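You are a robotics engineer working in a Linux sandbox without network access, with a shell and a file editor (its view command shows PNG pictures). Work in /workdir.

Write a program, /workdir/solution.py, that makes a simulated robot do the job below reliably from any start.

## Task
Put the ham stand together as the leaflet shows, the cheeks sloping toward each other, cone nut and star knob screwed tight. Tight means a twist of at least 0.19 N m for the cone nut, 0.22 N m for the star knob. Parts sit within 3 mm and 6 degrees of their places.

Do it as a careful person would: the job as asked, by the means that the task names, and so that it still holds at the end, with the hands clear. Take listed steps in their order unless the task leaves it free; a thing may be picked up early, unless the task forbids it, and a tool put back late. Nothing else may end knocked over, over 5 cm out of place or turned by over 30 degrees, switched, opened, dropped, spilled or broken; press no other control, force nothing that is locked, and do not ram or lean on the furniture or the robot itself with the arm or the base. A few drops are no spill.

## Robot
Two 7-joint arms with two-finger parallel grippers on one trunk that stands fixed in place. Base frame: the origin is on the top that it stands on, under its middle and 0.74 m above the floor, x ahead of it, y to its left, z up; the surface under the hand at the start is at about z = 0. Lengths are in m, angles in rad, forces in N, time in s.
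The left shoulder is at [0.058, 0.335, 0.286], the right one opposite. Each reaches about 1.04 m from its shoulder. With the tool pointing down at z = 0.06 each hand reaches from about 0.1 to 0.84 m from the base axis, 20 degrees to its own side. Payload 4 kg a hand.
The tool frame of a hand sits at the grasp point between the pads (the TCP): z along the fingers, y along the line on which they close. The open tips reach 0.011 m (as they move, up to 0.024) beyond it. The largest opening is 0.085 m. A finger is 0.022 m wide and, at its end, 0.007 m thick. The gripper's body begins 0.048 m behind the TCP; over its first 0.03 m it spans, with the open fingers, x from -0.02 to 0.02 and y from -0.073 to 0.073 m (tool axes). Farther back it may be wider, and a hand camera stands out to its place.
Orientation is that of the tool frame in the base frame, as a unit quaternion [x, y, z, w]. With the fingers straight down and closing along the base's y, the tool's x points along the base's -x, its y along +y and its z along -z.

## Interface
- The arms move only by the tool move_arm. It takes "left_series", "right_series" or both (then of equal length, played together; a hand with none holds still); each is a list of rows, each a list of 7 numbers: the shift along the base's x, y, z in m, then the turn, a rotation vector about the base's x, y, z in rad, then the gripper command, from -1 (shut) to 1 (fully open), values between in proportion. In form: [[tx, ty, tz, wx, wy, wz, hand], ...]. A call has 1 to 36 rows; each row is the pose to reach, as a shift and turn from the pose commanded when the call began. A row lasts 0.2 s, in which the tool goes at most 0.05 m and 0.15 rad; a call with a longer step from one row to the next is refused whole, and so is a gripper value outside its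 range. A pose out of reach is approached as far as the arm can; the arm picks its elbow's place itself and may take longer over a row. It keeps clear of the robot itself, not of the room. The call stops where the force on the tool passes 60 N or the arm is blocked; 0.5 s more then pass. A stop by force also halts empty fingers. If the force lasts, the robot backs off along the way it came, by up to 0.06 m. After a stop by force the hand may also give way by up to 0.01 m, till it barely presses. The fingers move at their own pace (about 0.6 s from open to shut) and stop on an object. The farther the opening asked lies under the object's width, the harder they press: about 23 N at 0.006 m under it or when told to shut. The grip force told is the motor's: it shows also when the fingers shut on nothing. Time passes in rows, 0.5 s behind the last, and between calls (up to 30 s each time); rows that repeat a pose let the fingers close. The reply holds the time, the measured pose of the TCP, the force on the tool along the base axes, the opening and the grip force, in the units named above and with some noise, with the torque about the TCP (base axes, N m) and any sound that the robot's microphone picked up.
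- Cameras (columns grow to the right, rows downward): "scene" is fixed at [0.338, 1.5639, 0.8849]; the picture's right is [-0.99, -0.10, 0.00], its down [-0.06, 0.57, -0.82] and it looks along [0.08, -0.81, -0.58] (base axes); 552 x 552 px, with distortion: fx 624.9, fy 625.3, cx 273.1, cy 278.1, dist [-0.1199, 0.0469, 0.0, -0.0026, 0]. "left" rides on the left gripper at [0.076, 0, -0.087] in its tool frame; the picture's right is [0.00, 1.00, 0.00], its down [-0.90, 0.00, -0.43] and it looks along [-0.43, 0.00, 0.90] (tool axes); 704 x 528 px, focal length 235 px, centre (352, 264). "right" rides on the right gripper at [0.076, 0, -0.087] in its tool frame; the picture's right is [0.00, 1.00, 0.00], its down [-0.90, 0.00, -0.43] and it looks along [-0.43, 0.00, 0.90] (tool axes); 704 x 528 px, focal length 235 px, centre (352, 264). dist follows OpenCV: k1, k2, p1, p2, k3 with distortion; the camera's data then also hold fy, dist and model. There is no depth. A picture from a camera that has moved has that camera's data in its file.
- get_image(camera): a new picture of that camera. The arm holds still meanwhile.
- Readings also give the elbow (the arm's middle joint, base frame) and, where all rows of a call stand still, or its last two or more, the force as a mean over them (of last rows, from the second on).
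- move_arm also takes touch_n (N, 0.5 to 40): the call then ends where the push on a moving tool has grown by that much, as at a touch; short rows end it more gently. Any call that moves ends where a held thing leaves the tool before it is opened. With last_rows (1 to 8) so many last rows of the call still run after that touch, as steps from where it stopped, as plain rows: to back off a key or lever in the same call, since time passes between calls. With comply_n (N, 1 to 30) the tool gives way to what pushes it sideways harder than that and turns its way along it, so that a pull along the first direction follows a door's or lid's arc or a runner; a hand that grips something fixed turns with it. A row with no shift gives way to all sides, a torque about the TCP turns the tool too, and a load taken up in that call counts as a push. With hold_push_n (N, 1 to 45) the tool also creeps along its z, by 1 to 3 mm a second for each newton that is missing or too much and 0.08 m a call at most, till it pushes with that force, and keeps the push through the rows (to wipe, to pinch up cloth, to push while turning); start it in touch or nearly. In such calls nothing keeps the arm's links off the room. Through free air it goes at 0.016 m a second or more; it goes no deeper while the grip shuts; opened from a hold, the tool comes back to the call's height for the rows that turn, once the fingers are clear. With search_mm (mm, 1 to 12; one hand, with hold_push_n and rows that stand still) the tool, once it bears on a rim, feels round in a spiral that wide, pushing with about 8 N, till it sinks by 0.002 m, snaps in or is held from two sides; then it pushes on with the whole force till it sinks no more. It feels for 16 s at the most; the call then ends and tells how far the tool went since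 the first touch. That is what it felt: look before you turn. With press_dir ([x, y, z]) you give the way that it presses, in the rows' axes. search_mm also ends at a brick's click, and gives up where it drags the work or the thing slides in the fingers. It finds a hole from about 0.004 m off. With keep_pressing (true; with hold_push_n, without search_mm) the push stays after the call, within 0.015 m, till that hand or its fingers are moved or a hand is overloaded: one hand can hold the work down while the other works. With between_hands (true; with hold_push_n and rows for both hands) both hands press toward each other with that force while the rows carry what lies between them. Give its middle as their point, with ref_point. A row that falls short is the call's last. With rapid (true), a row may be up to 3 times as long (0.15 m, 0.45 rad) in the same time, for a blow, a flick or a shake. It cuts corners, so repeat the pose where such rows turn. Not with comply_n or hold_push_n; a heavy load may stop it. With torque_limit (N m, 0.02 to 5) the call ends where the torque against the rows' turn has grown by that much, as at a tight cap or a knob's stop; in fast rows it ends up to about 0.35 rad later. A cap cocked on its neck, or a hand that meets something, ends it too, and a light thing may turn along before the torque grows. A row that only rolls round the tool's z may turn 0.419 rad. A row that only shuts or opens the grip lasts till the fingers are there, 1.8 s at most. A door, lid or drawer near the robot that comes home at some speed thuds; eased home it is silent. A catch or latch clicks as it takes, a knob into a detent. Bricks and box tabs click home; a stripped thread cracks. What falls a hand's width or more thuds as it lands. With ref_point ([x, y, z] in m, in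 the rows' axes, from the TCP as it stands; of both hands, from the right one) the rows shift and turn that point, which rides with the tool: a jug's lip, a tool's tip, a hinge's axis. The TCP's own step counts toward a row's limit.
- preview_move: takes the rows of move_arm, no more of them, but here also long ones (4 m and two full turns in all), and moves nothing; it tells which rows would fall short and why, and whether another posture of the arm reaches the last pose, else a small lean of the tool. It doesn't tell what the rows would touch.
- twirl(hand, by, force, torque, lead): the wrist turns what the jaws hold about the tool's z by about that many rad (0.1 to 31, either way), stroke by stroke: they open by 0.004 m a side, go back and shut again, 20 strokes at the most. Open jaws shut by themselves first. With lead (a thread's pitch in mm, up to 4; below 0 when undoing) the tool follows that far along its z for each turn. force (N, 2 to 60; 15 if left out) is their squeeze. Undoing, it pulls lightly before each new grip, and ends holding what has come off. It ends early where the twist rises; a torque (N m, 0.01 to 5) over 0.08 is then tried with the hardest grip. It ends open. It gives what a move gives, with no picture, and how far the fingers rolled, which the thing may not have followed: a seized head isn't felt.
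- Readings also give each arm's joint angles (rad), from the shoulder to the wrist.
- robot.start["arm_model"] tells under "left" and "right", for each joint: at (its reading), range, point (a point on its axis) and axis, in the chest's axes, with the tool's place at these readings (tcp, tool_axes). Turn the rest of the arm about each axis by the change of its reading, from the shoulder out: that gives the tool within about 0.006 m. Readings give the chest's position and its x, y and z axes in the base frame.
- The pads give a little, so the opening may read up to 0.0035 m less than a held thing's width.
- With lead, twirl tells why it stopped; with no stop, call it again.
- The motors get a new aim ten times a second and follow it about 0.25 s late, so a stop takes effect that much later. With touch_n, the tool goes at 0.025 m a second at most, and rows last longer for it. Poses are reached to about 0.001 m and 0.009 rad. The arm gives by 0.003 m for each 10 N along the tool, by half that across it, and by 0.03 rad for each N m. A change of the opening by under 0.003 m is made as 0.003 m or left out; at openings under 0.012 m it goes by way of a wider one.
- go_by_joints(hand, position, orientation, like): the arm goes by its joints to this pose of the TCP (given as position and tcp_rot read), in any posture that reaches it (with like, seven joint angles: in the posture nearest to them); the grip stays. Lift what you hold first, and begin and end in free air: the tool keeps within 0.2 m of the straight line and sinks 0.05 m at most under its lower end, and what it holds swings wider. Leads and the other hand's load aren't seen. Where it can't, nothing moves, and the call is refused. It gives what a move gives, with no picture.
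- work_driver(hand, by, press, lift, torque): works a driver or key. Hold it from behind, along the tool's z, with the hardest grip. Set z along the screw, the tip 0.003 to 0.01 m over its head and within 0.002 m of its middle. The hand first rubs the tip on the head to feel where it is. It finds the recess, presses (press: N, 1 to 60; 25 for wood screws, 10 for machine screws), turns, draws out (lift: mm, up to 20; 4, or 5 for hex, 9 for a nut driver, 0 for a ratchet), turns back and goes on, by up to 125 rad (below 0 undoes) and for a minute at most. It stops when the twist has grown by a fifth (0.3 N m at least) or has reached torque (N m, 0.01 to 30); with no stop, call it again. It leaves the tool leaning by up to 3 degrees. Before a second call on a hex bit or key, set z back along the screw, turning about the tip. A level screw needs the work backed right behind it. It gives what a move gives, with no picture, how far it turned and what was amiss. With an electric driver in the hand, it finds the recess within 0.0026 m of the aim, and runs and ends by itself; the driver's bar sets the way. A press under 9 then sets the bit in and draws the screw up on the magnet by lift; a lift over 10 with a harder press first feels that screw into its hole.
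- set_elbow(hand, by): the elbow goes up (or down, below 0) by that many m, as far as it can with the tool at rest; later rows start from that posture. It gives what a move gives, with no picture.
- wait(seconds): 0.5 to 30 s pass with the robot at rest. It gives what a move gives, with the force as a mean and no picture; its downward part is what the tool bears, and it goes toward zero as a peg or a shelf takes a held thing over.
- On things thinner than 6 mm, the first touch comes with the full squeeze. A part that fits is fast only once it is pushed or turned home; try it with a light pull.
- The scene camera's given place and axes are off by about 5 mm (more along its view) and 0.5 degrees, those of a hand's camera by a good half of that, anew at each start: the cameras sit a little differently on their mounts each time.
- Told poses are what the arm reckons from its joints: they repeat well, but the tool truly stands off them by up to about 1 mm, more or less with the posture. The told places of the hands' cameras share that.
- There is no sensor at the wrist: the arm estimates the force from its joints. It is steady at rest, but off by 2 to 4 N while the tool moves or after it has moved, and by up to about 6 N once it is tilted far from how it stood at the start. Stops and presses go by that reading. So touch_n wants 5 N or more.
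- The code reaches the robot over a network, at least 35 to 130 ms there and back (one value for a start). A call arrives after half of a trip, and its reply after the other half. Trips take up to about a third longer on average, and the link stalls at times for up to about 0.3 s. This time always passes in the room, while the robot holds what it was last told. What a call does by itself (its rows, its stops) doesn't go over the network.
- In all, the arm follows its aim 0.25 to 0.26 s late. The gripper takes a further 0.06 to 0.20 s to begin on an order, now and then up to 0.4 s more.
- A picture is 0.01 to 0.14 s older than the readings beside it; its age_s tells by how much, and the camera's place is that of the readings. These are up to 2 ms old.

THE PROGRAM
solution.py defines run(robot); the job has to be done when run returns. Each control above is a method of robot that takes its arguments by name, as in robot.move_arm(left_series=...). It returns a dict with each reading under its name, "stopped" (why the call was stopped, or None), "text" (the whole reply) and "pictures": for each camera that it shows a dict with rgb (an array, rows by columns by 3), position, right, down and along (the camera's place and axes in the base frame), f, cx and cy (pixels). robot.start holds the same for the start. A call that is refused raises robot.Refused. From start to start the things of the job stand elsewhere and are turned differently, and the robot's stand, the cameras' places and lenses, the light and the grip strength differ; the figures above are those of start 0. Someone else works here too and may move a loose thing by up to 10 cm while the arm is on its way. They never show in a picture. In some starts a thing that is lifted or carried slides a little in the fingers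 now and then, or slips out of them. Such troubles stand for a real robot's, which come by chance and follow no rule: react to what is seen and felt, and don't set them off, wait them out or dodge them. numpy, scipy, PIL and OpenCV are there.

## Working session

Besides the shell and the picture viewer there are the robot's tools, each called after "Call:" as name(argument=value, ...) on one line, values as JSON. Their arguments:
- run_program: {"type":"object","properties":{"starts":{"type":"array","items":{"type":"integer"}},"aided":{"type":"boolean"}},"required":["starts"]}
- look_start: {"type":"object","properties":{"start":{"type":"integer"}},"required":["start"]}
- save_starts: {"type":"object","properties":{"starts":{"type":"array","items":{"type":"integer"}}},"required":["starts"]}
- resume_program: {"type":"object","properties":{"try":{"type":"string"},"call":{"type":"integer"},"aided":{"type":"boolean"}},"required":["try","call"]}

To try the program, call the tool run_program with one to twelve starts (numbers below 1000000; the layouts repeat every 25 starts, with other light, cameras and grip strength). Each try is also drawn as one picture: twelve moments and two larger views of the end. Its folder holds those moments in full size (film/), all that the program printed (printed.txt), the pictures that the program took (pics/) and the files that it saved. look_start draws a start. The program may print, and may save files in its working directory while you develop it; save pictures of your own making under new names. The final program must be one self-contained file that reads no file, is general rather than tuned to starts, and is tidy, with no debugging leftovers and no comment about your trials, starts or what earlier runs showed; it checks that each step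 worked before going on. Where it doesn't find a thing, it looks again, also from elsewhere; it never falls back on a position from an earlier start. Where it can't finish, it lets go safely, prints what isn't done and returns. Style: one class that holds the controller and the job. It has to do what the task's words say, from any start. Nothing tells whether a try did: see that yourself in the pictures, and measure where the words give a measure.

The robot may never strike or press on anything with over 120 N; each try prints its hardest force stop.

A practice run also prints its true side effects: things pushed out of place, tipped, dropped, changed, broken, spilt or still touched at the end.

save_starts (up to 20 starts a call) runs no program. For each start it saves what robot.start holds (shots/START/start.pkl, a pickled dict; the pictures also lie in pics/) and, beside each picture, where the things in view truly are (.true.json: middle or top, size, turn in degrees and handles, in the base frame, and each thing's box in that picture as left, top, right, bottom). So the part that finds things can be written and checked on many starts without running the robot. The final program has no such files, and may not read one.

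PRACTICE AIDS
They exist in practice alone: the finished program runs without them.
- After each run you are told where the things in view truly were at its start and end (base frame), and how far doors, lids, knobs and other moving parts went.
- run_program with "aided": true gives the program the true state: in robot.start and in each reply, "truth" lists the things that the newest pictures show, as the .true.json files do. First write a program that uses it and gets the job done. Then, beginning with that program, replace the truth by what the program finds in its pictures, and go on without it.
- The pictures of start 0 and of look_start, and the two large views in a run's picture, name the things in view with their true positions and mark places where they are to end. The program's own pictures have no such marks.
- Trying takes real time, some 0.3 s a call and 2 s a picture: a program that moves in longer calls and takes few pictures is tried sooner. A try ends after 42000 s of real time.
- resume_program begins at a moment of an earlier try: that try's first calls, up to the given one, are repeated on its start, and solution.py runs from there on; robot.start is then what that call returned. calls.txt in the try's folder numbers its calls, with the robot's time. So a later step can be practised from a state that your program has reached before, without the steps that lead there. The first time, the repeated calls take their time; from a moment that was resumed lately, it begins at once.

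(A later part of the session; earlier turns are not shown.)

```bash
cd /workdir && grep -v "travel \(right\|left\) True" runs/018_start13/log.txt | cut -c1-420 | sed -e 's/  */ /g' | head -120
```

```text
left [0.826, 0.356, 0.024, 1.25, -0.009, 1.541, 1.536]
right [0.401, 0.251, 0.951, 1.491, -0.206, 1.506, -1.6]
 fit#0 board 0.92 [ 0.5648 -0.358 -0.0017] z[0. 0. 1.] yaw -145.14 d [0.8 0. 0.3] [ 0. 0. -0.1]
===== dish 33
 plan steel dish right cost 2.40 grip [0.0549 0. 0.0284] z[-0.616 0. -0.788] yaw -90.00 stop None 0.1s
 fit#1 dish 0.86 [ 0.7258 -0.4878 -0.0014] z[-0.003 -0.002 1. ] yaw 133.00 d [ 0.8 1.2 -1.4] [ 0.1 -0.2 -0. ]
 [40] move_arm {'touch_n': 10} t 68.9 [0.7286, -0.4321, 0.0297] F [-1.8, 1.2, 4.2] T [-0.09, -0.22, -0.06] w 0.0123 1.3 
 fit#2 dish 0.20 [ 0.7223 -0.4823 0.0383] z[ 0.016 -0.192 0.981] yaw 86.45 d [-3.8 0.4 1.8] [-0.7 1.7 -1.2]
TROUBLE the thing has left the fingers
 TRUTH [('dish', [0.769, -0.489, 0.008], 84.0, 0)]
 FIND dish
 plan steel dish right cost 2.21 grip [0.0578 0. 0.026 ] z[-0.766 0. -0.643] yaw -90.00 stop None 0.0s
 fit#3 dish 0.87 [ 0.7695 -0.4882 -0.0015] z[-0.004 -0.002 1. ] yaw 84.00 d [ 0.5 0.8 -1.5] [ 0.1 -0.2 -0. ]
 [53] move_arm {'touch_n': 10} t 84.3 [0.7597, -0.4315, 0.0246] F [0.5, 0.3, 1.5] T [0.13, 0.13, -0.12] w 0.0109 0.0 
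 fit#4 dish 0.79 [ 0.7693 -0.4886 0.0428] z[0.01 0.035 0.999] yaw 98.67 d [-0.2 -0.8 0.5] [-2.5 0.5 -0.3]
 TRUTH [('dish', [0.769, -0.488, 0.052], 84.0, 2)]
 fit#5 dish 0.76 [ 0.65 -0.2977 0.0757] z[-0.006 0.001 1. ] yaw 95.18 d [-0.2 -0.3 -0.4] [ 0. -0.1 0.1]
 fit#6 board 0.87 [ 0.5647 -0.3583 -0.0016] z[ 0.001 -0.001 1. ] yaw -145.06 d [ 0.7 -0.3 0.4] [ 0. 0. -0.1]
 fit#7 dish 0.76 [ 0.6507 -0.2985 0.0455] z[ 0.001 -0.005 1. ] yaw 95.06 d [-0.4 -0.4 -0.7] [ 0.1 0.1 -0.1]
 fit#8 board 0.89 [ 0.5644 -0.3583 -0.0018] z[ 0.001 -0.003 1. ] yaw -145.13 d [-0.3 -0. -0.2] [ 0.1 0. -0.1]
 TRUTH [('dish', [0.651, -0.298, 0.055], 80.0, 0), ('board', [0.564, -0.358, 0.02], -145.0, 0)]
 [62] move_arm {'touch_n': 6} t 97.8 [0.6457, -0.2411, 0.0549] F [-1.1, 0.0, 4.3] T [0.06, -0.08, -0.03] w 0.0035 34.7 
depth [-0.0007 0.0001 -0.0004] z[ 0.004 -0. 1. ] yaw -0.00
 fit#9 dish 0.84 [ 0.6511 -0.2978 0.0268] z[-0.001 -0.002 1. ] yaw 95.06 d [0.6 0.6 0.5] [-0. -0.1 0. ]
 TRUTH [('dish', [0.651, -0.298, 0.036], 80.0, 0), ('board', [0.564, -0.358, 0.02], -145.0, 0)]
RESULT [ 0.0006 -0.0006 0.0005] z[0.001 0.002 1. ] yaw 0.00
===== nut 65
 plan cone nut right cost 10.76 grip [0.0182 0. 0.0159] z[-0.966 0. -0.259] yaw 0.00 stop [ 0.2727 -0.09 0.0132] z[ 0.866 -0.5 0. ] yaw -30.00 5.1s
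 fit#10 nut 0.74 [ 0.7161 -0.7289 0.0138] z[-0.848 0.531 0.002] yaw 146.20 d [ 1.2 -0.3 0.6] [ 0.1 0.1 -0.1]
 [73] move_arm {'touch_n': 10} t 124.2 [0.702, -0.7198, 0.0316] F [1.2, 1.4, 2.3] T [-0.19, 0.31, -0.11] w 0.0403 0.0 
 fit#11 nut 0.89 [ 0.7165 -0.7304 0.0589] z[-0.846 0.532 0.01 ] yaw -26.49 d [ 0.5 -0.7 -0.4] [ 0.1 0.3 -0.1]
 TRUTH [('nut', [0.698, -0.72, 0.059], -25.0, 90)]
 fit#12 nut 0.91 [ 0.2749 -0.0919 0.0428] z[ 0.867 -0.499 0.008] yaw 150.84 d [ 1.7 -1.1 0. ] [-0. -0. 0.2]
 [86] move_arm {'touch_n': 5} t 147.9 [0.2855, -0.0976, 0.0322] F [-0.5, 0.2, 1.1] T [-0.02, -0.33, 0.0] w 0.0269 38.9 stopped in row 10 (right hand): the force on the tool changed by as much as was asked; the commanded pose now lies on the row's line, as far along as the tool got
 fit#13 nut 0.89 [ 0.2739 -0.0882 0.0135] z[ 0.865 -0.501 -0.001] yaw -3.37 d [ 1.2 1.8 -0.2] [-0. -0.1 -0.2]
 TRUTH [('nut', [0.291, -0.098, 0.014], 60.0, 90)]
 plan cone nut right cost 5.92 grip [0.0133 0. 0.0263] z[-0.707 0. -0.707] yaw 180.00 stop [ 0.71 -0.46 0. ] z[0. 0. 1.] yaw 0.00 5.4s
 fit#14 nut 0.77 [ 0.276 -0.0896 0.0134] z[ 0.864 -0.503 -0.003] yaw -18.00 d [ 2.1 -1.4 -0.1] [ 0.1 0.1 -0.1]
 [99] move_arm {'touch_n': 10} t 175.5 [0.2981, -0.102, 0.0273] F [-3.5, -1.5, 0.4] T [0.22, -0.7, -0.2] w 0.0403 0.0 
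 fit#15 nut 0.83 [ 0.2746 -0.0891 0.0567] z[ 0.863 -0.505 0.028] yaw 145.27 d [-1.6 0.4 -2. ] [-0.9 -1.4 -0.2]
 TRUTH [('nut', [0.291, -0.098, 0.058], 59.0, 90)]
 fit#16 nut 0.80 [ 0.7107 -0.4599 0.0243] z[ 0.001 -0.026 1. ] yaw 90.33 d [ 0.8 0. -5.7] [1.6 0.1 0.3]
 [110] move_arm {'touch_n': 5} t 194.1 [0.7096, -0.4445, 0.0305] F [-0.6, 0.0, -0.8] T [0.19, -0.07, 0.05] w 0.0262 38.6 
 fit#17 nut 0.85 [ 0.7102 -0.4585 -0.0021] z[-0.002 -0.002 1. ] yaw 89.85 d [0.4 1.4 1.1] [-0. -0.1 -0. ]
 TRUTH [('nut', [0.71, -0.459, 0.02], 79.0, 0)]
 plan cone nut right cost 1.12 grip [0. 0. 0.0279] z[ 0. 0. -1.] yaw 180.00 stop None 0.1s
 fit#18 nut 0.81 [ 0.7109 -0.4584 -0.0009] z[-0.001 -0.003 1. ] yaw 89.85 d [0.8 0.1 1.1] [ 0. 0.1 -0. ]
 [122] move_arm {'touch_n': 10} t 213.9 [0.7115, -0.4589, 0.0263] F [-0.6, 1.9, 1.8] T [-0.36, -0.17, 0.05] w 0.0448 0.1 
 fit#19 nut 0.86 [ 0.7118 -0.458 0.0453] z[0.011 0.002 1. ] yaw -135.26 d [ 1.3 -0.6 1.7] [-0.5 0.4 0.1]
 TRUTH [('nut', [0.71, -0.459, 0.064], 80.0, 0)]
 fit#20 nut 0.80 [ 0.6515 -0.2977 0.0755] z[-0.053 -0.017 0.998] yaw -175.25 d [ 0.3 0.7 -1.8] [ 0.6 -2.8 0.1]
 fit#21 board 0.87 [ 0.5644 -0.3588 -0.0026] z[-0.002 -0.001 1. ] yaw -144.97 d [ 0. -0.5 -0.8] [-0.1 -0.2 0.2]
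 fit#22 nut 0.73 [ 0.6492 -0.2982 0.0446] z[-0.016 -0.005 1. ] yaw -175.32 d [-0.3 0.2 -0.3] [ 0.2 -0.9 0. ]
 fit#23 board 0.85 [ 0.5643 -0.3586 -0.0024] z[-0.005 -0.003 1. ] yaw -145.08 d [-0.1 0.2 0.2] [ 0.1 -0.1 -0.1]
 fit#24 nut 0.73 [ 0.65 -0.2985 0.0453] z[-0.008 0.001 1. ] yaw -175.25 d [-0.3 -0.3 -0.1] [-0.1 -0.2 0.1]
 fit#25 board 0.83 [ 0.5649 -0.3589 -0.0034] z[-0.008 -0.005 1. ] yaw -144.75 d [ 0.6 -0.3 -1. ] [ 0.1 -0.2 0.3]
 TRUTH [('nut', [0.65, -0.298, 0.067], 40.0, 3), ('board', [0.564, -0.358, 0.02], -145.0, 0)]
 [134] move_arm {'touch_n': 6} t 229.7 [0.651, -0.2974, 0.0642] F [-0.2, 0.4, -0.2] T [0.03, -0.04, 0.02] w 0.0269 38.3 stopped in row 10 (right hand): the force on the tool changed by as much as was asked; the commanded pose now lies on the row's line, as far along as the tool got
depth [ 0.0004 -0.0001 0.0072] z[-0.001 -0.007 1. ] yaw 0.00
 TRUTH [('nut', [0.65, -0.298, 0.057], 43.0, 0)]
 TRUTH [('nut', [0.65, -0.298, 0.057], 43.0, 0)]
 [138] twirl {'hand': 'right', 'by': 12, 'lead': 1.0, 'force': 20, 'torque': 0.28} t 280.9 [0.6509, -0.2974, 0.063] F [-0.1, 1.2, -0.2] T [-0.18, -0.2, -0.11] w 0.0403 0.1 fingers rolled: 12.008 | strokes: 5
 TRUTH [('nut', [0.65, -0.298, 0.055], 81.0, 0), ('board', [0.564, -0.359, 0.02], -145.0, 0)]
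depth [ 0.0014 -0.0014 0.006 ] z[-0.105 -0.045 0.993] yaw -147.29
 [140] twirl {'hand': 'right', 'by': 12, 'lead': 1.0, 'force': 20, 'torque': 0.28} t 339.7 [0.6497, -0.298, 0.0622] F [-1.1, 0.0, 0.4] T [0.01, -0.19, 0.03] w 0.0395 0.1 fingers rolled: 12.008 | strokes: 5
 TRUTH [('nut', [0.65, -0.299, 0.053], 113.0, 0), ('board', [0.564, -0.359, 0.02], -145.0, 0)]
depth [ 0.003 -0.0007 0.0053] z[-0.085 -0.058 0.995] yaw -114.71
 [142] twirl {'hand': 'right', 'by': 12, 'lead': 1.0, 'force': 20, 'torque': 0.28} t 397.5 [0.6504, -0.2977, 0.0609] F [0.7, 0.2, -0.5] T [-0.03, -0.04, 0.1] w 0.0409 0.2 fingers rolled: 12.008 | strokes: 5
 TRUTH [('nut', [0.65, -0.299, 0.051], 145.0, 0), ('board', [0.564, -0.359, 0.02], -145.0, 0)]
depth [ 0.0028 -0.0004 0.004 ] z[-0.074 -0.065 0.995] yaw -83.09
 [144] twirl {'hand': 'right', 'by': 12, 'lead': 1.0, 'force': 20, 'torque': 0.28} t 421.8 [0.6515, -0.2983, 0.0617] F [0.5, 1.0, -0.4] T [-0.09, 0.06, 0.13] w 0.0403 0.1 fingers rolled: 1.763 | strokes: 4 | stopped: the twist at the wrist rose to the torque asked for
 TRUTH [('nut', [0.65, -0.299, 0.051], 34.0, 0), ('board', [0.564, -0.359, 0.02], -145.0, 0)]
depth [0.0009 0.0004 0.0047] z[-0.025 -0.003 1. ] yaw -14.93
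 fit#26 nut 0.85 [ 0.65 -0.2981 0.0294] z[-0.01 -0.005 1. ] yaw -175.25 d [-0.5 0.3 0.8] [-0. -0.1 0. ]
 TRUTH [('nut', [0.65, -0.299, 0.051], 34.0, 0), ('board', [0.564, -0.359, 0.02], -145.0, 0)]
RESULT [ 0.0004 -0.0004 0.0008] z[ 0.001 -0. 1. ] yaw 0.00
===== cheek0 148
 plan first cheek right cost 0.57 grip [ 0. -0.0002 0.0499] z[ 0. -0.5 -0.866] yaw -90.00 stop None 0.0s
 fit#27 cheek 0.95 [ 0.8179 -0.5569 -0.0002] z[-0.004 -0. 1. ] yaw 81.99 d [ 0.9 0.1 -0.2] [ 0. -0.2 -0. ]
 [155] move_arm {'touch_n': 10} t 437.7 [0.8186, -0.5566, 0.0498] F [0.2, 3.2, 2.1] T [-0.28, 0.19, -0.25] w 0.0703 0.0 
 fit#28 cheek 0.92 [ 0.8168 -0.5569 0.0439] z[-0.002 -0.006 1. ] yaw 82.12 d [-0.7 -0.4 -0.9] [ 0.4 0.2 -0. ]
 TRUTH [('cheek0', [0.816, -0.557, 0.084], -98.0, 0)]
 fit#29 cheek 0.32 [ 0.5428 -0.3197 0.0623] z[-0.017 0.007 1. ] yaw -144.68 d [0. 0. 0.3] [-0.8 -0.6 -0. ]
TROUBLE the thing has left the fingers
 TRUTH [('cheek0', [0.543, -0.32, 0.047], 35.0, 0)]
 FIND cheek0
 plan first cheek right cost 0.00 grip [ 0. -0.003 0.0507] z[ 0. 0. -1.] yaw 90.00 stop None 0.0s
 fit#30 cheek 0.86 [ 0.5429 -0.3199 0.0075] z[ 0.001 -0.001 1. ] yaw -144.84 d [-0.1 0.1 -0.5] [0.1 0.1 0.2]
 [178] move_arm {'touch_n': 10} t 472.9 [0.5413, -0.3172, 0.0576] F [0.6, 0.9, 1.5] T [-0.14, -0.12, 0.07] w 0.07 0.0 
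 fit#31 cheek 0.87 [ 0.5431 -0.3194 0.0515] z[-0. -0.009 1. ] yaw -144.60 d [ 0.3 0.6 -0.6] [ 0.2 -0.1 0. ]
 TRUTH [('cheek0', [0.542, -0.32, 0.092], 35.0, 0)]
 fit#32 cheek 0.68 [ 0.5431 -0.3198 0.0609] z[-0.004 -0.004 1. ] yaw -145.02 d [ 0.1 -0.6 -1.5] [-0. 0.2 -0.4]
 fit#33 board 0.91 [ 0.5643 -0.3587 -0.0016] z[-0.002 -0.001 1. ] yaw -145.20 d [-0.7 0.2 1.8] [-0.3 0.4 -0.5]
 fit#34 cheek 0.86 [ 0.5419 -0.3185 0.0358] z[-0.004 -0.004 1. ] yaw -145.43 d [-0.3 0.4 1.4] [ 0. -0.2 0. ]
 fit#35 board 0.90 [ 0.5641 -0.3587 -0.0015] z[-0.002 -0.001 1. ] yaw -145.20 d [-0.1 0. 0.1] [0. 0. 0.]
 fit#36 cheek 0.86 [ 0.5428 -0.3195 0.0348] z[-0.007 0.004 1. ] yaw -144.54 d [-0.3 -0.6 0.2] [-0.1 -0.1 0.4]
 fit#37 board 0.89 [ 0.5638 -0.3591 -0.0016] z[-0.001 -0.001 1. ] yaw -145.19 d [-0.3 -0.4 -0.1] [0. 0. 0.]
 fit#38 cheek 0.86 [ 0.543 -0.3189 0.0343] z[-0.005 -0.002 1. ] yaw -145.34 d [0.4 0.4 0. ] [ 0.1 -0.1 0.1]
 fit#39 board 0.89 [ 0.5642 -0.3588 -0.0016] z[-0.002 -0.001 1. ] yaw -145.20 d [0.4 0.3 0. ] [-0. -0. -0.]
 TRUTH [('cheek0', [0.542, -0.319, 0.075], 34.0, 0), ('board', [0.564, -0.359, 0.02], -145.0, 0)]
 [192] move_arm {'touch_n': 6} t 489.9 [0.5411, -0.3174, 0.058] F [1.2, -0.7, 2.8] T [-0.16, -0.08, 0.09] w 0.0525 38.1 stopped in row 16 (right hand): the force on the tool changed by as much as was asked; the commanded pose now lies on the row's line, as far along as the tool got
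depth [0.0001 0.0008 0.0004] z[ 0.003 -0.001 1. ] yaw -0.04
 [193] move_arm {'hold_push_n': 30, 'press_dir': [0, 0, -1]} t 492.5 [0.5418, -0.3175, 0.0578] F [-5.8, 2.4, 25.5] T [0.16, 0.46, 0.49] w 0.0528 38.9 
depth [-0.0012 0.0011 0.0002] z[0.018 0.002 1. ] yaw -0.15
 TRUTH [('cheek0', [0.543, -0.32, 0.047], 35.0, 0)]
 [195] move_arm {'touch_n': 20} t 493.9 [0.5419, -0.3174, 0.0577] F [-5.0, -0.9, 15.6] T [0.21, -0.28, 0.1] w 0.0528 38.7 
depth [-0.0013 0.0012 0.0001] z[ 0.017 -0.001 1. ] yaw -0.14
 fit#40 cheek 0.87 [ 0.5432 -0.3196 0.0071] z[ 0.003 -0.003 1. ] yaw -145.26 d [ 0.6 -0.6 0.7] [ 0.2 0.3 -0.1]
 TRUTH [('cheek0', [0.543, -0.32, 0.047], 35.0, 0), ('board', [0.564, -0.359, 0.02], -145.0, 0)]
RESULT [-0.0001 0.0008 0.0007] z[-0.002 0.005 1. ] yaw -0.06
===== cheek1 198
 plan second cheek right cost 0.00 grip [ 0. -0.003 0.0507] z[ 0. 0. -1.] yaw -90.00 stop None 0.0s
 fit#41 cheek 0.94 [ 0.5896 -0.6728 -0.0004] z[ 0.002 -0.001 1. ] yaw 88.14 d [ 1.6 0.2 -0.4] [0.1 0.1 0.1]
 [206] move_arm {'touch_n': 10} t 511.1 [0.5929, -0.6733, 0.0505] F [-0.4, 0.7, 0.2] T [-0.05, -0.1, 0.01] w 0.07 0.1 
 fit#42 cheek 0.80 [ 0.5898 -0.6737 0.0435] z[-0.013 0.007 1. ] yaw 88.15 d [-0.1 -0.9 -1.1] [-0.3 -0.9 -0. ]
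 TRUTH [('cheek1', [0.588, -0.673, 0.083], -92.0, 0)]
 fit#43 cheek 0.85 [ 0.5951 -0.392 0.0638] z[ 0.001 -0.012 1. ] yaw 34.51 d [ 0.6 1. -0.8] [ 0.8 0.1 -0.2]
 fit#44 board 0.91 [ 0.5647 -0.3583 -0.0015] z[-0.001 0.001 1. ] yaw -145.15 d [0.4 0.5 0.1] [-0.1 0. 0.1]
 fit#45 cheek 0.87 [ 0.5942 -0.3918 0.0341] z[-0.008 0.002 1. ] yaw 35.12 d [-0.2 0.5 -0.2] [-0.1 -0.2 0.1]
 fit#46 board 0.89 [ 0.5646 -0.3583 -0.0014] z[-0.003 0.003 1. ] yaw -145.15 d [-0. -0.1 0.2] [-0.1 -0.1 0. ]
```

View /workdir/runs/018_start4/film.png

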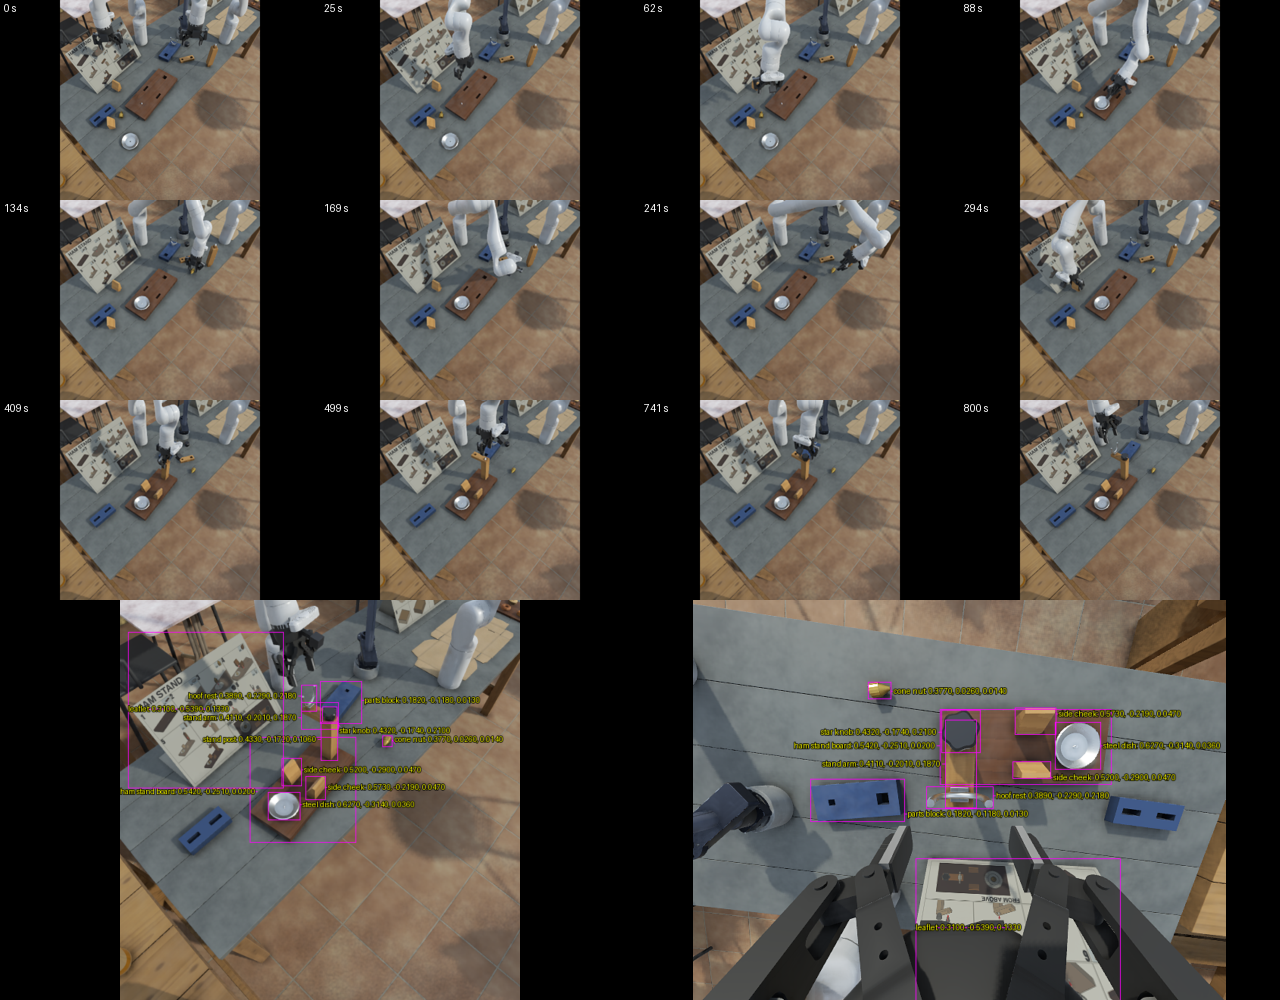

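```bash
cd /workdir && grep -v "travel \(right\|left\) True" runs/018_start13/log.txt | cut -c1-420 | sed -e 's/  */ /g' -e 's/the force on the tool changed by as much.*/TOUCH/' | tail -n +121
```

```text
 fit#47 cheek 0.87 [ 0.5947 -0.3923 0.0349] z[ 0.003 -0.001 1. ] yaw 34.68 d [-0.2 -0.4 -0.1] [-0.1 0.1 0.1]
 fit#48 board 0.89 [ 0.5646 -0.3586 -0.0015] z[-0.003 0.004 1. ] yaw -145.15 d [-0.1 -0.2 -0.2] [-0. -0. -0.]
 TRUTH [('cheek1', [0.588, -0.673, 0.083], -92.0, 0), ('board', [0.564, -0.359, 0.02], -145.0, 0)]
 [218] move_arm {'touch_n': 6} t 527.4 [0.5963, -0.395, 0.0772] F [-1.7, 1.3, 0.5] T [-0.24, -0.31, 0.07] w 0.0522 38.3 stopped in row 8 (right hand): TOUCH
depth [-0.0001 0.0012 0.0177] z[ 0.005 -0.009 1. ] yaw -0.17
 [219] move_arm {'hold_push_n': 12, 'search_mm': 3, 'press_dir': [0, 0, -1]} t 546.0 [0.5929, -0.3961, 0.0597] F [0.2, -7.4, 8.2] T [0.03, -0.2, 0.02] w 0.0522 38.4 the right tool went since the first touch: [-0.0031, -0.0011, 0.0003]
depth [-0.0033 0.0008 0. ] z[0.001 0.021 1. ] yaw -0.17
 [220] move_arm {'hold_push_n': 30, 'press_dir': [0, 0, -1]} t 548.6 [0.594, -0.3971, 0.0585] F [-8.3, -8.8, 29.9] T [-0.12, -0.64, 0.0] w 0.0525 39.2 
depth [-0.0026 -0.001 -0.0012] z[-0.005 0.027 1. ] yaw -0.17
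 TRUTH [('cheek1', [0.588, -0.673, 0.083], -92.0, 0)]
 [222] move_arm {'touch_n': 20} t 550.1 [0.5938, -0.3968, 0.0584] F [-4.6, -7.5, 19.8] T [0.04, -0.6, 0.0] w 0.0525 38.4 
depth [-0.0025 -0.0008 -0.0013] z[-0.006 0.031 1. ] yaw -0.17
 fit#49 cheek 0.78 [ 0.5921 -0.3935 0.007 ] z[-0.003 0.002 1. ] yaw 34.40 d [-2.2 -0.9 0.3] [ 0.1 0. -0.5]
 TRUTH [('cheek1', [0.588, -0.673, 0.083], -92.0, 0), ('board', [0.562, -0.361, 0.02], -145.0, 0)]
RESULT [-0.0024 0.0005 0.0003] z[-0.001 -0.002 1. ] yaw -0.45
===== post 225
 plan stand post right cost 0.00 grip [0. 0. 0.159] z[ 0. 0. -1.] yaw 180.00 stop None 0.1s
 fit#50 post 0.70 [ 0.2648 0.0013 -0.0009] z[-0.001 0.005 1. ] yaw 94.38 d [-0.2 0.3 -0.9] [-0.3 -0.1 -0.6]
 [233] move_arm {'touch_n': 10} t 568.5 [0.2643, 0.002, 0.1578] F [0.7, 0.0, 2.5] T [0.1, -0.11, 0.07] w 0.0536 0.0 
 fit#51 post 0.85 [0.2656 0.0016 0.0453] z[-0.002 0.007 1. ] yaw 94.57 d [0.6 1.1 0.7] [ 0.1 -0.1 0.1]
 TRUTH [('post', [0.265, 0.001, 0.146], 95.0, 0)]
 fit#52 post 0.70 [ 0.4542 -0.4361 0.0625] z[0.006 0.015 1. ] yaw 34.67 d [ 1. 0.2 -1.7] [-0.4 0.4 -0.1]
 fit#53 board 0.74 [ 0.563 -0.3605 -0.0015] z[-0.003 0.003 1. ] yaw -145.55 d [-1.6 -1.9 0.1] [ 0. 0. -0.4]
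 fit#54 post 0.70 [ 0.4521 -0.4355 0.0349] z[-0.006 -0. 1. ] yaw 34.18 d [-0.4 0. 0.4] [ 0. 0. -0.1]
 fit#55 board 0.89 [ 0.5631 -0.3603 -0.0019] z[0.001 0.004 1. ] yaw -145.59 d [ 0.1 0.1 -0.4] [-0.1 0.2 -0. ]
 fit#56 post 0.71 [ 0.4521 -0.4378 0.0358] z[-0.004 -0.001 1. ] yaw 34.43 d [-0.4 0.5 1.4] [ 0.6 -0.1 -0.3]
 fit#57 board 0.89 [ 0.5632 -0.3604 -0.0017] z[0.002 0.003 1. ] yaw -145.64 d [ 0.1 -0.1 0.2] [ 0.1 0. -0. ]
 fit#58 post 0.71 [ 0.4518 -0.4359 0.0345] z[0.003 0.002 1. ] yaw 34.46 d [ 0.4 -0.8 -0.4] [-0.4 -0.1 0. ]
 fit#59 board 0.89 [ 0.5629 -0.3605 -0.0019] z[0.004 0.004 1. ] yaw -145.54 d [-0.3 -0. -0.2] [-0.1 0.1 0.1]
 TRUTH [('post', [0.449, -0.438, 0.136], 35.0, 0), ('board', [0.562, -0.361, 0.02], -145.0, 0)]
 [249] move_arm {'touch_n': 6} t 592.0 [0.4506, -0.4366, 0.1642] F [1.3, 1.6, 2.6] T [-0.08, -0.02, -0.06] w 0.036 39.3 
depth [-0. -0.0007 -0.0014] z[0.003 0.004 1. ] yaw 0.00
 [250] move_arm {'hold_push_n': 30, 'press_dir': [0, 0, -1]} t 594.6 [0.4515, -0.4364, 0.1637] F [-4.5, 3.1, 27.8] T [0.18, 0.02, -0.07] w 0.036 38.1 
depth [ 0.0015 -0.0013 -0.0019] z[-0. 0.005 1. ] yaw 0.00
 TRUTH [('post', [0.451, -0.437, 0.106], 35.0, 0)]
 [252] move_arm {'touch_n': 20} t 596.0 [0.4516, -0.4364, 0.1636] F [-0.7, 1.9, 15.7] T [0.01, 0.06, 0.02] w 0.036 38.5 
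depth [ 0.0015 -0.0013 -0.002 ] z[-0. 0.005 1. ] yaw -0.14
 fit#60 post 0.62 [ 0.4519 -0.4362 0.0055] z[0.006 0.002 1. ] yaw 35.19 d [ 0.2 0.6 -1.4] [0.1 0.1 0.7]
 TRUTH [('post', [0.451, -0.437, 0.106], 35.0, 0), ('board', [0.562, -0.361, 0.02], -145.0, 0)]
RESULT [ 0.0005 0.0004 -0.0014] z[ 0.001 -0.003 1. ] yaw 0.73
===== arm 255
 plan stand arm right cost 0.41 grip [0.035 0. 0.028] z[ 0. 0. -1.] yaw 180.00 stop None 0.0s
 fit#61 arm 0.96 [ 0.393 -0.0688 -0.0014] z[ 0.001 -0.001 1. ] yaw 101.58 d [-0. 0.2 -1.4] [ 0.1 0. -0.4]
 [263] move_arm {'touch_n': 10} t 615.8 [0.3856, -0.0349, 0.0265] F [-0.5, 1.5, 1.4] T [-0.15, -0.17, 0.16] w 0.0539 0.0 
 fit#62 arm 0.89 [ 0.3939 -0.0683 0.0425] z[ 0.005 -0.009 1. ] yaw 101.31 d [ 0.3 0.3 -0.7] [ 0.4 0.1 -0.3]
 TRUTH [('arm', [0.394, -0.068, 0.053], 102.0, 0)]
 fit#63 arm 0.81 [ 0.4252 -0.4552 0.2438] z[0.004 0.003 1. ] yaw 35.49 d [ 0.6 0.5 -0. ] [-0.1 0.3 0.3]
 fit#64 post 0.00 [ 0.4519 -0.4362 0.0055] z[0.006 0.002 1. ] yaw 35.19 d [0. 0. 0.] [0. 0. 0.]
TROUBLE the post isn't where it was
 TRUTH [('arm', [0.341, -0.388, 0.009], 112.0, 0)]
 FIND arm
 plan stand arm right cost 1.04 grip [0.0294 0. 0.0298] z[ 0.259 0. -0.966] yaw 180.00 stop None 0.0s
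 fit#65 arm 0.95 [ 0.3417 -0.3877 -0.0011] z[-0.002 0.005 1. ] yaw 111.92 d [ 0.7 0.3 -1.1] [-0.3 -0.1 -0.1]
 [282] move_arm {'touch_n': 10} t 642.8 [0.3308, -0.3604, 0.029] F [-0.5, 0.8, 1.0] T [-0.03, -0.24, 0.03] w 0.0542 0.0 
 fit#66 arm 0.81 [ 0.3414 -0.3878 0.0442] z[0.01 0.001 1. ] yaw 111.37 d [ 0. 0.1 -0.5] [ 0.4 0.7 -0.6]
 TRUTH [('arm', [0.341, -0.388, 0.055], 112.0, 0)]
 fit#67 arm 0.84 [ 0.4254 -0.4555 0.2435] z[ 0.008 -0.004 1. ] yaw 35.39 d [0.8 0.8 0.1] [0.5 0.2 0.3]
 fit#68 post 0.00 [ 0.4519 -0.4362 0.0055] z[0.006 0.002 1. ] yaw 35.19 d [0. 0. 0.] [0. 0. 0.]
TROUBLE the post isn't where it was
 TRUTH [('arm', [0.355, -0.527, 0.053], -177.0, 120)]
 FIND arm
TROUBLE no hand can take the stand arm to its place
 TRUTH [('arm', [0.355, -0.527, 0.053], -177.0, 120)]
 FIND arm
===== knob 295
 plan star knob right cost 0.00 grip [0. 0. 0.0299] z[ 0. 0. -1.] yaw -0.00 stop None 0.1s
 fit#69 knob 0.71 [ 0.5101 -0.1574 -0.0011] z[-0.001 0. 1. ] yaw -3.00 d [ 0.1 -0.4 -1.1] [-0. -0.1 -0. ]
 [304] move_arm {'touch_n': 10} t 673.4 [0.5103, -0.1577, 0.029] F [-0.5, 1.1, 1.8] T [-0.13, -0.25, 0.04] w 0.0553 0.1 
TROUBLE the grip missed the star knob
 TRUTH [('knob', [0.51, -0.158, 0.014], -3.0, 0)]
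 FIND knob
 plan star knob right cost 0.00 grip [0. 0. 0.0299] z[ 0. 0. -1.] yaw -0.00 stop None 0.1s
 fit#70 knob 0.70 [ 0.5103 -0.1581 -0.0008] z[-0.001 0. 1. ] yaw -3.20 d [ 0.3 -0.1 -0.8] [-0. -0.1 -0.2]
 [316] move_arm {'touch_n': 10} t 686.4 [0.511, -0.158, 0.0292] F [-0.6, 0.6, 2.1] T [-0.2, -0.17, 0.03] w 0.0553 0.1 
 fit#71 knob 0.80 [ 0.509 -0.1586 0.0441] z[ 0.004 -0.002 1. ] yaw -3.81 d [-0.9 -0.5 -0.3] [ 0.1 0.2 -0.3]
 TRUTH [('knob', [0.509, -0.159, 0.059], -4.0, 0)]
 fit#72 knob 0.75 [ 0.4531 -0.4354 0.2438] z[ 0.002 -0.003 1. ] yaw -24.66 d [0.3 0.5 0.1] [ 0.2 -0.1 0.1]
 fit#73 post 0.71 [ 0.4503 -0.4361 0.0041] z[ 0.002 -0.001 1. ] yaw 34.95 d [-1.6 0. -1.4] [ 0.2 -0.2 -0.2]
 fit#74 knob 0.73 [ 0.451 -0.4359 0.2114] z[0.006 0.009 1. ] yaw -25.33 d [-0.3 -0.3 -0. ] [-0.2 -0. -0.1]
 fit#75 post 0.75 [ 0.4501 -0.4355 0.0052] z[-0.006 -0.006 1. ] yaw 34.18 d [-0.2 0.6 1.2] [ 0.3 -0.5 -0.8]
 fit#76 knob 0.74 [ 0.4494 -0.4371 0.2137] z[ 0.001 -0.01 1. ] yaw -25.63 d [ 0.1 0.1 -0.3] [0.2 0.2 0. ]
 fit#77 post 0.71 [ 0.4508 -0.4355 0.0051] z[-0.008 -0.006 1. ] yaw 34.13 d [ 0.7 0.1 -0.1] [ 0. -0.1 -0.1]
 TRUTH [('knob', [0.449, -0.437, 0.229], -26.0, 0), ('post', [0.451, -0.437, 0.106], 35.0, 0)]
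 [328] move_arm {'touch_n': 6} t 701.6 [0.45, -0.4371, 0.2327] F [-0.3, 1.0, 2.2] T [-0.16, -0.19, -0.02] w 0.0416 38.9 stopped in row 8 (right hand): TOUCH
depth [-0. -0.0002 0.0093] z[0.01 0.001 1. ] yaw 0.24
 TRUTH [('knob', [0.449, -0.437, 0.218], -26.0, 1)]
 TRUTH [('knob', [0.45, -0.437, 0.217], -26.0, 0)]
 [332] twirl {'hand': 'right', 'by': 12, 'lead': 1.0, 'force': 20, 'torque': 0.28} t 754.5 [0.4486, -0.4371, 0.2306] F [0.7, 1.6, 0.0] T [-0.1, -0.08, -0.1] w 0.0612 0.0 fingers rolled: 12.008 | strokes: 5
 TRUTH [('knob', [0.451, -0.437, 0.215], 7.0, 0), ('board', [0.562, -0.36, 0.02], -146.0, 0)]
depth [0.0008 0.0004 0.0072] z[-0.023 0. 1. ] yaw -146.78
 [334] twirl {'hand': 'right', 'by': 12, 'lead': 1.0, 'force': 20, 'torque': 0.28} t 815.8 [0.4468, -0.4362, 0.2313] F [-0.6, 1.1, -0.1] T [-0.13, -0.25, 0.0] w 0.0612 0.1 fingers rolled: 12.008 | strokes: 5
 TRUTH [('knob', [0.451, -0.437, 0.213], 40.0, 0), ('board', [0.562, -0.36, 0.02], -146.0, 0)]
depth [-0.0012 0.0004 0.0079] z[-0.039 0.002 0.999] yaw -114.67
 [336] twirl {'hand': 'right', 'by': 12, 'lead': 1.0, 'force': 20, 'torque': 0.28} t 877.9 [0.445, -0.4359, 0.2323] F [0.8, 1.2, 1.3] T [-0.25, 0.04, -0.03] w 0.0616 0.1 fingers rolled: 12.008 | strokes: 6
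 TRUTH [('knob', [0.451, -0.437, 0.21], 73.0, 0), ('board', [0.562, -0.36, 0.02], -146.0, 0)]
depth [-0.0033 -0.0002 0.0089] z[-0.043 0.001 0.999] yaw -82.16
 [338] twirl {'hand': 'right', 'by': 12, 'lead': 1.0, 'force': 20, 'torque': 0.28} t 893.9 [0.4458, -0.4344, 0.232] F [0.4, 0.8, 0.1] T [-0.15, -0.03, 0.01] w 0.0619 0.1 fingers rolled: 1.641 | strokes: 3 | stopped: the twist at the wrist rose to the torque asked for
 TRUTH [('knob', [0.45, -0.436, 0.21], -26.0, 0), ('board', [0.562, -0.36, 0.02], -146.0, 0)]
depth [-0.0024 0.0016 0.0086] z[-0.05 0.004 0.999] yaw -127.01
 fit#78 knob 0.77 [ 0.451 -0.4353 0.1944] z[-0.006 -0.006 1. ] yaw -26.19 d [1.6 1.3 1.3] [-0. 0.1 -0.3]
 TRUTH [('knob', [0.45, -0.436, 0.21], -26.0, 0), ('board', [0.562, -0.36, 0.02], -146.0, 0)]
RESULT [0.0009 0.0019 0.0013] z[0.002 0.002 1. ] yaw -0.33
===== hoof 342
 plan hoof rest right cost 1.75 grip [0.0025 0. 0.0752] z[-0.259 0. -0.966] yaw 0.00 stop None 0.1s
 fit#79 hoof 0.80 [ 0.1836 -0.1145 0.0096] z[ 0. -0.005 1. ] yaw 117.29 d [ 0.6 0.5 -0.4] [0.3 0. 0.3]
 [352] move_arm {'touch_n': 10} t 918.2 [0.1828, -0.1128, 0.0851] F [1.3, 1.0, 1.1] T [-0.07, 0.18, -0.01] w 0.0801 0.2 
 fit#80 hoof 0.76 [ 0.1844 -0.115 0.0542] z[-0.003 0.023 1. ] yaw 117.78 d [ 0.8 -0.9 -0.7] [-1.6 -0.2 0.5]
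 TRUTH [('hoof', [0.184, -0.114, 0.094], 118.0, 0)]
 fit#81 hoof 0.82 [ 0.3919 -0.5254 0.0996] z[-0.018 0.002 1. ] yaw 2.98 d [ 2.2 0.2 -0.4] [ 0.2 -1.1 -0.1]
 fit#82 arm 0.42 [ 0.3537 -0.5291 0.044 ] z[-0. -0. 1.] yaw -173.29 d [-1.3 -2.1 0. ] [ 0. -0. 3.7]
TROUBLE the arm isn't where it was
 TRUTH [('hoof', [0.398, -0.505, 0.016], 100.0, 83)]
 FIND hoof
TROUBLE no hand can take the hoof rest to its place
 TRUTH [('hoof', [0.398, -0.505, 0.016], 100.0, 83)]
 FIND hoof
TROUBLE no hand can take the hoof rest to its place
 TRUTH [('hoof', [0.398, -0.505, 0.016], 100.0, 83)]
 FIND hoof
```

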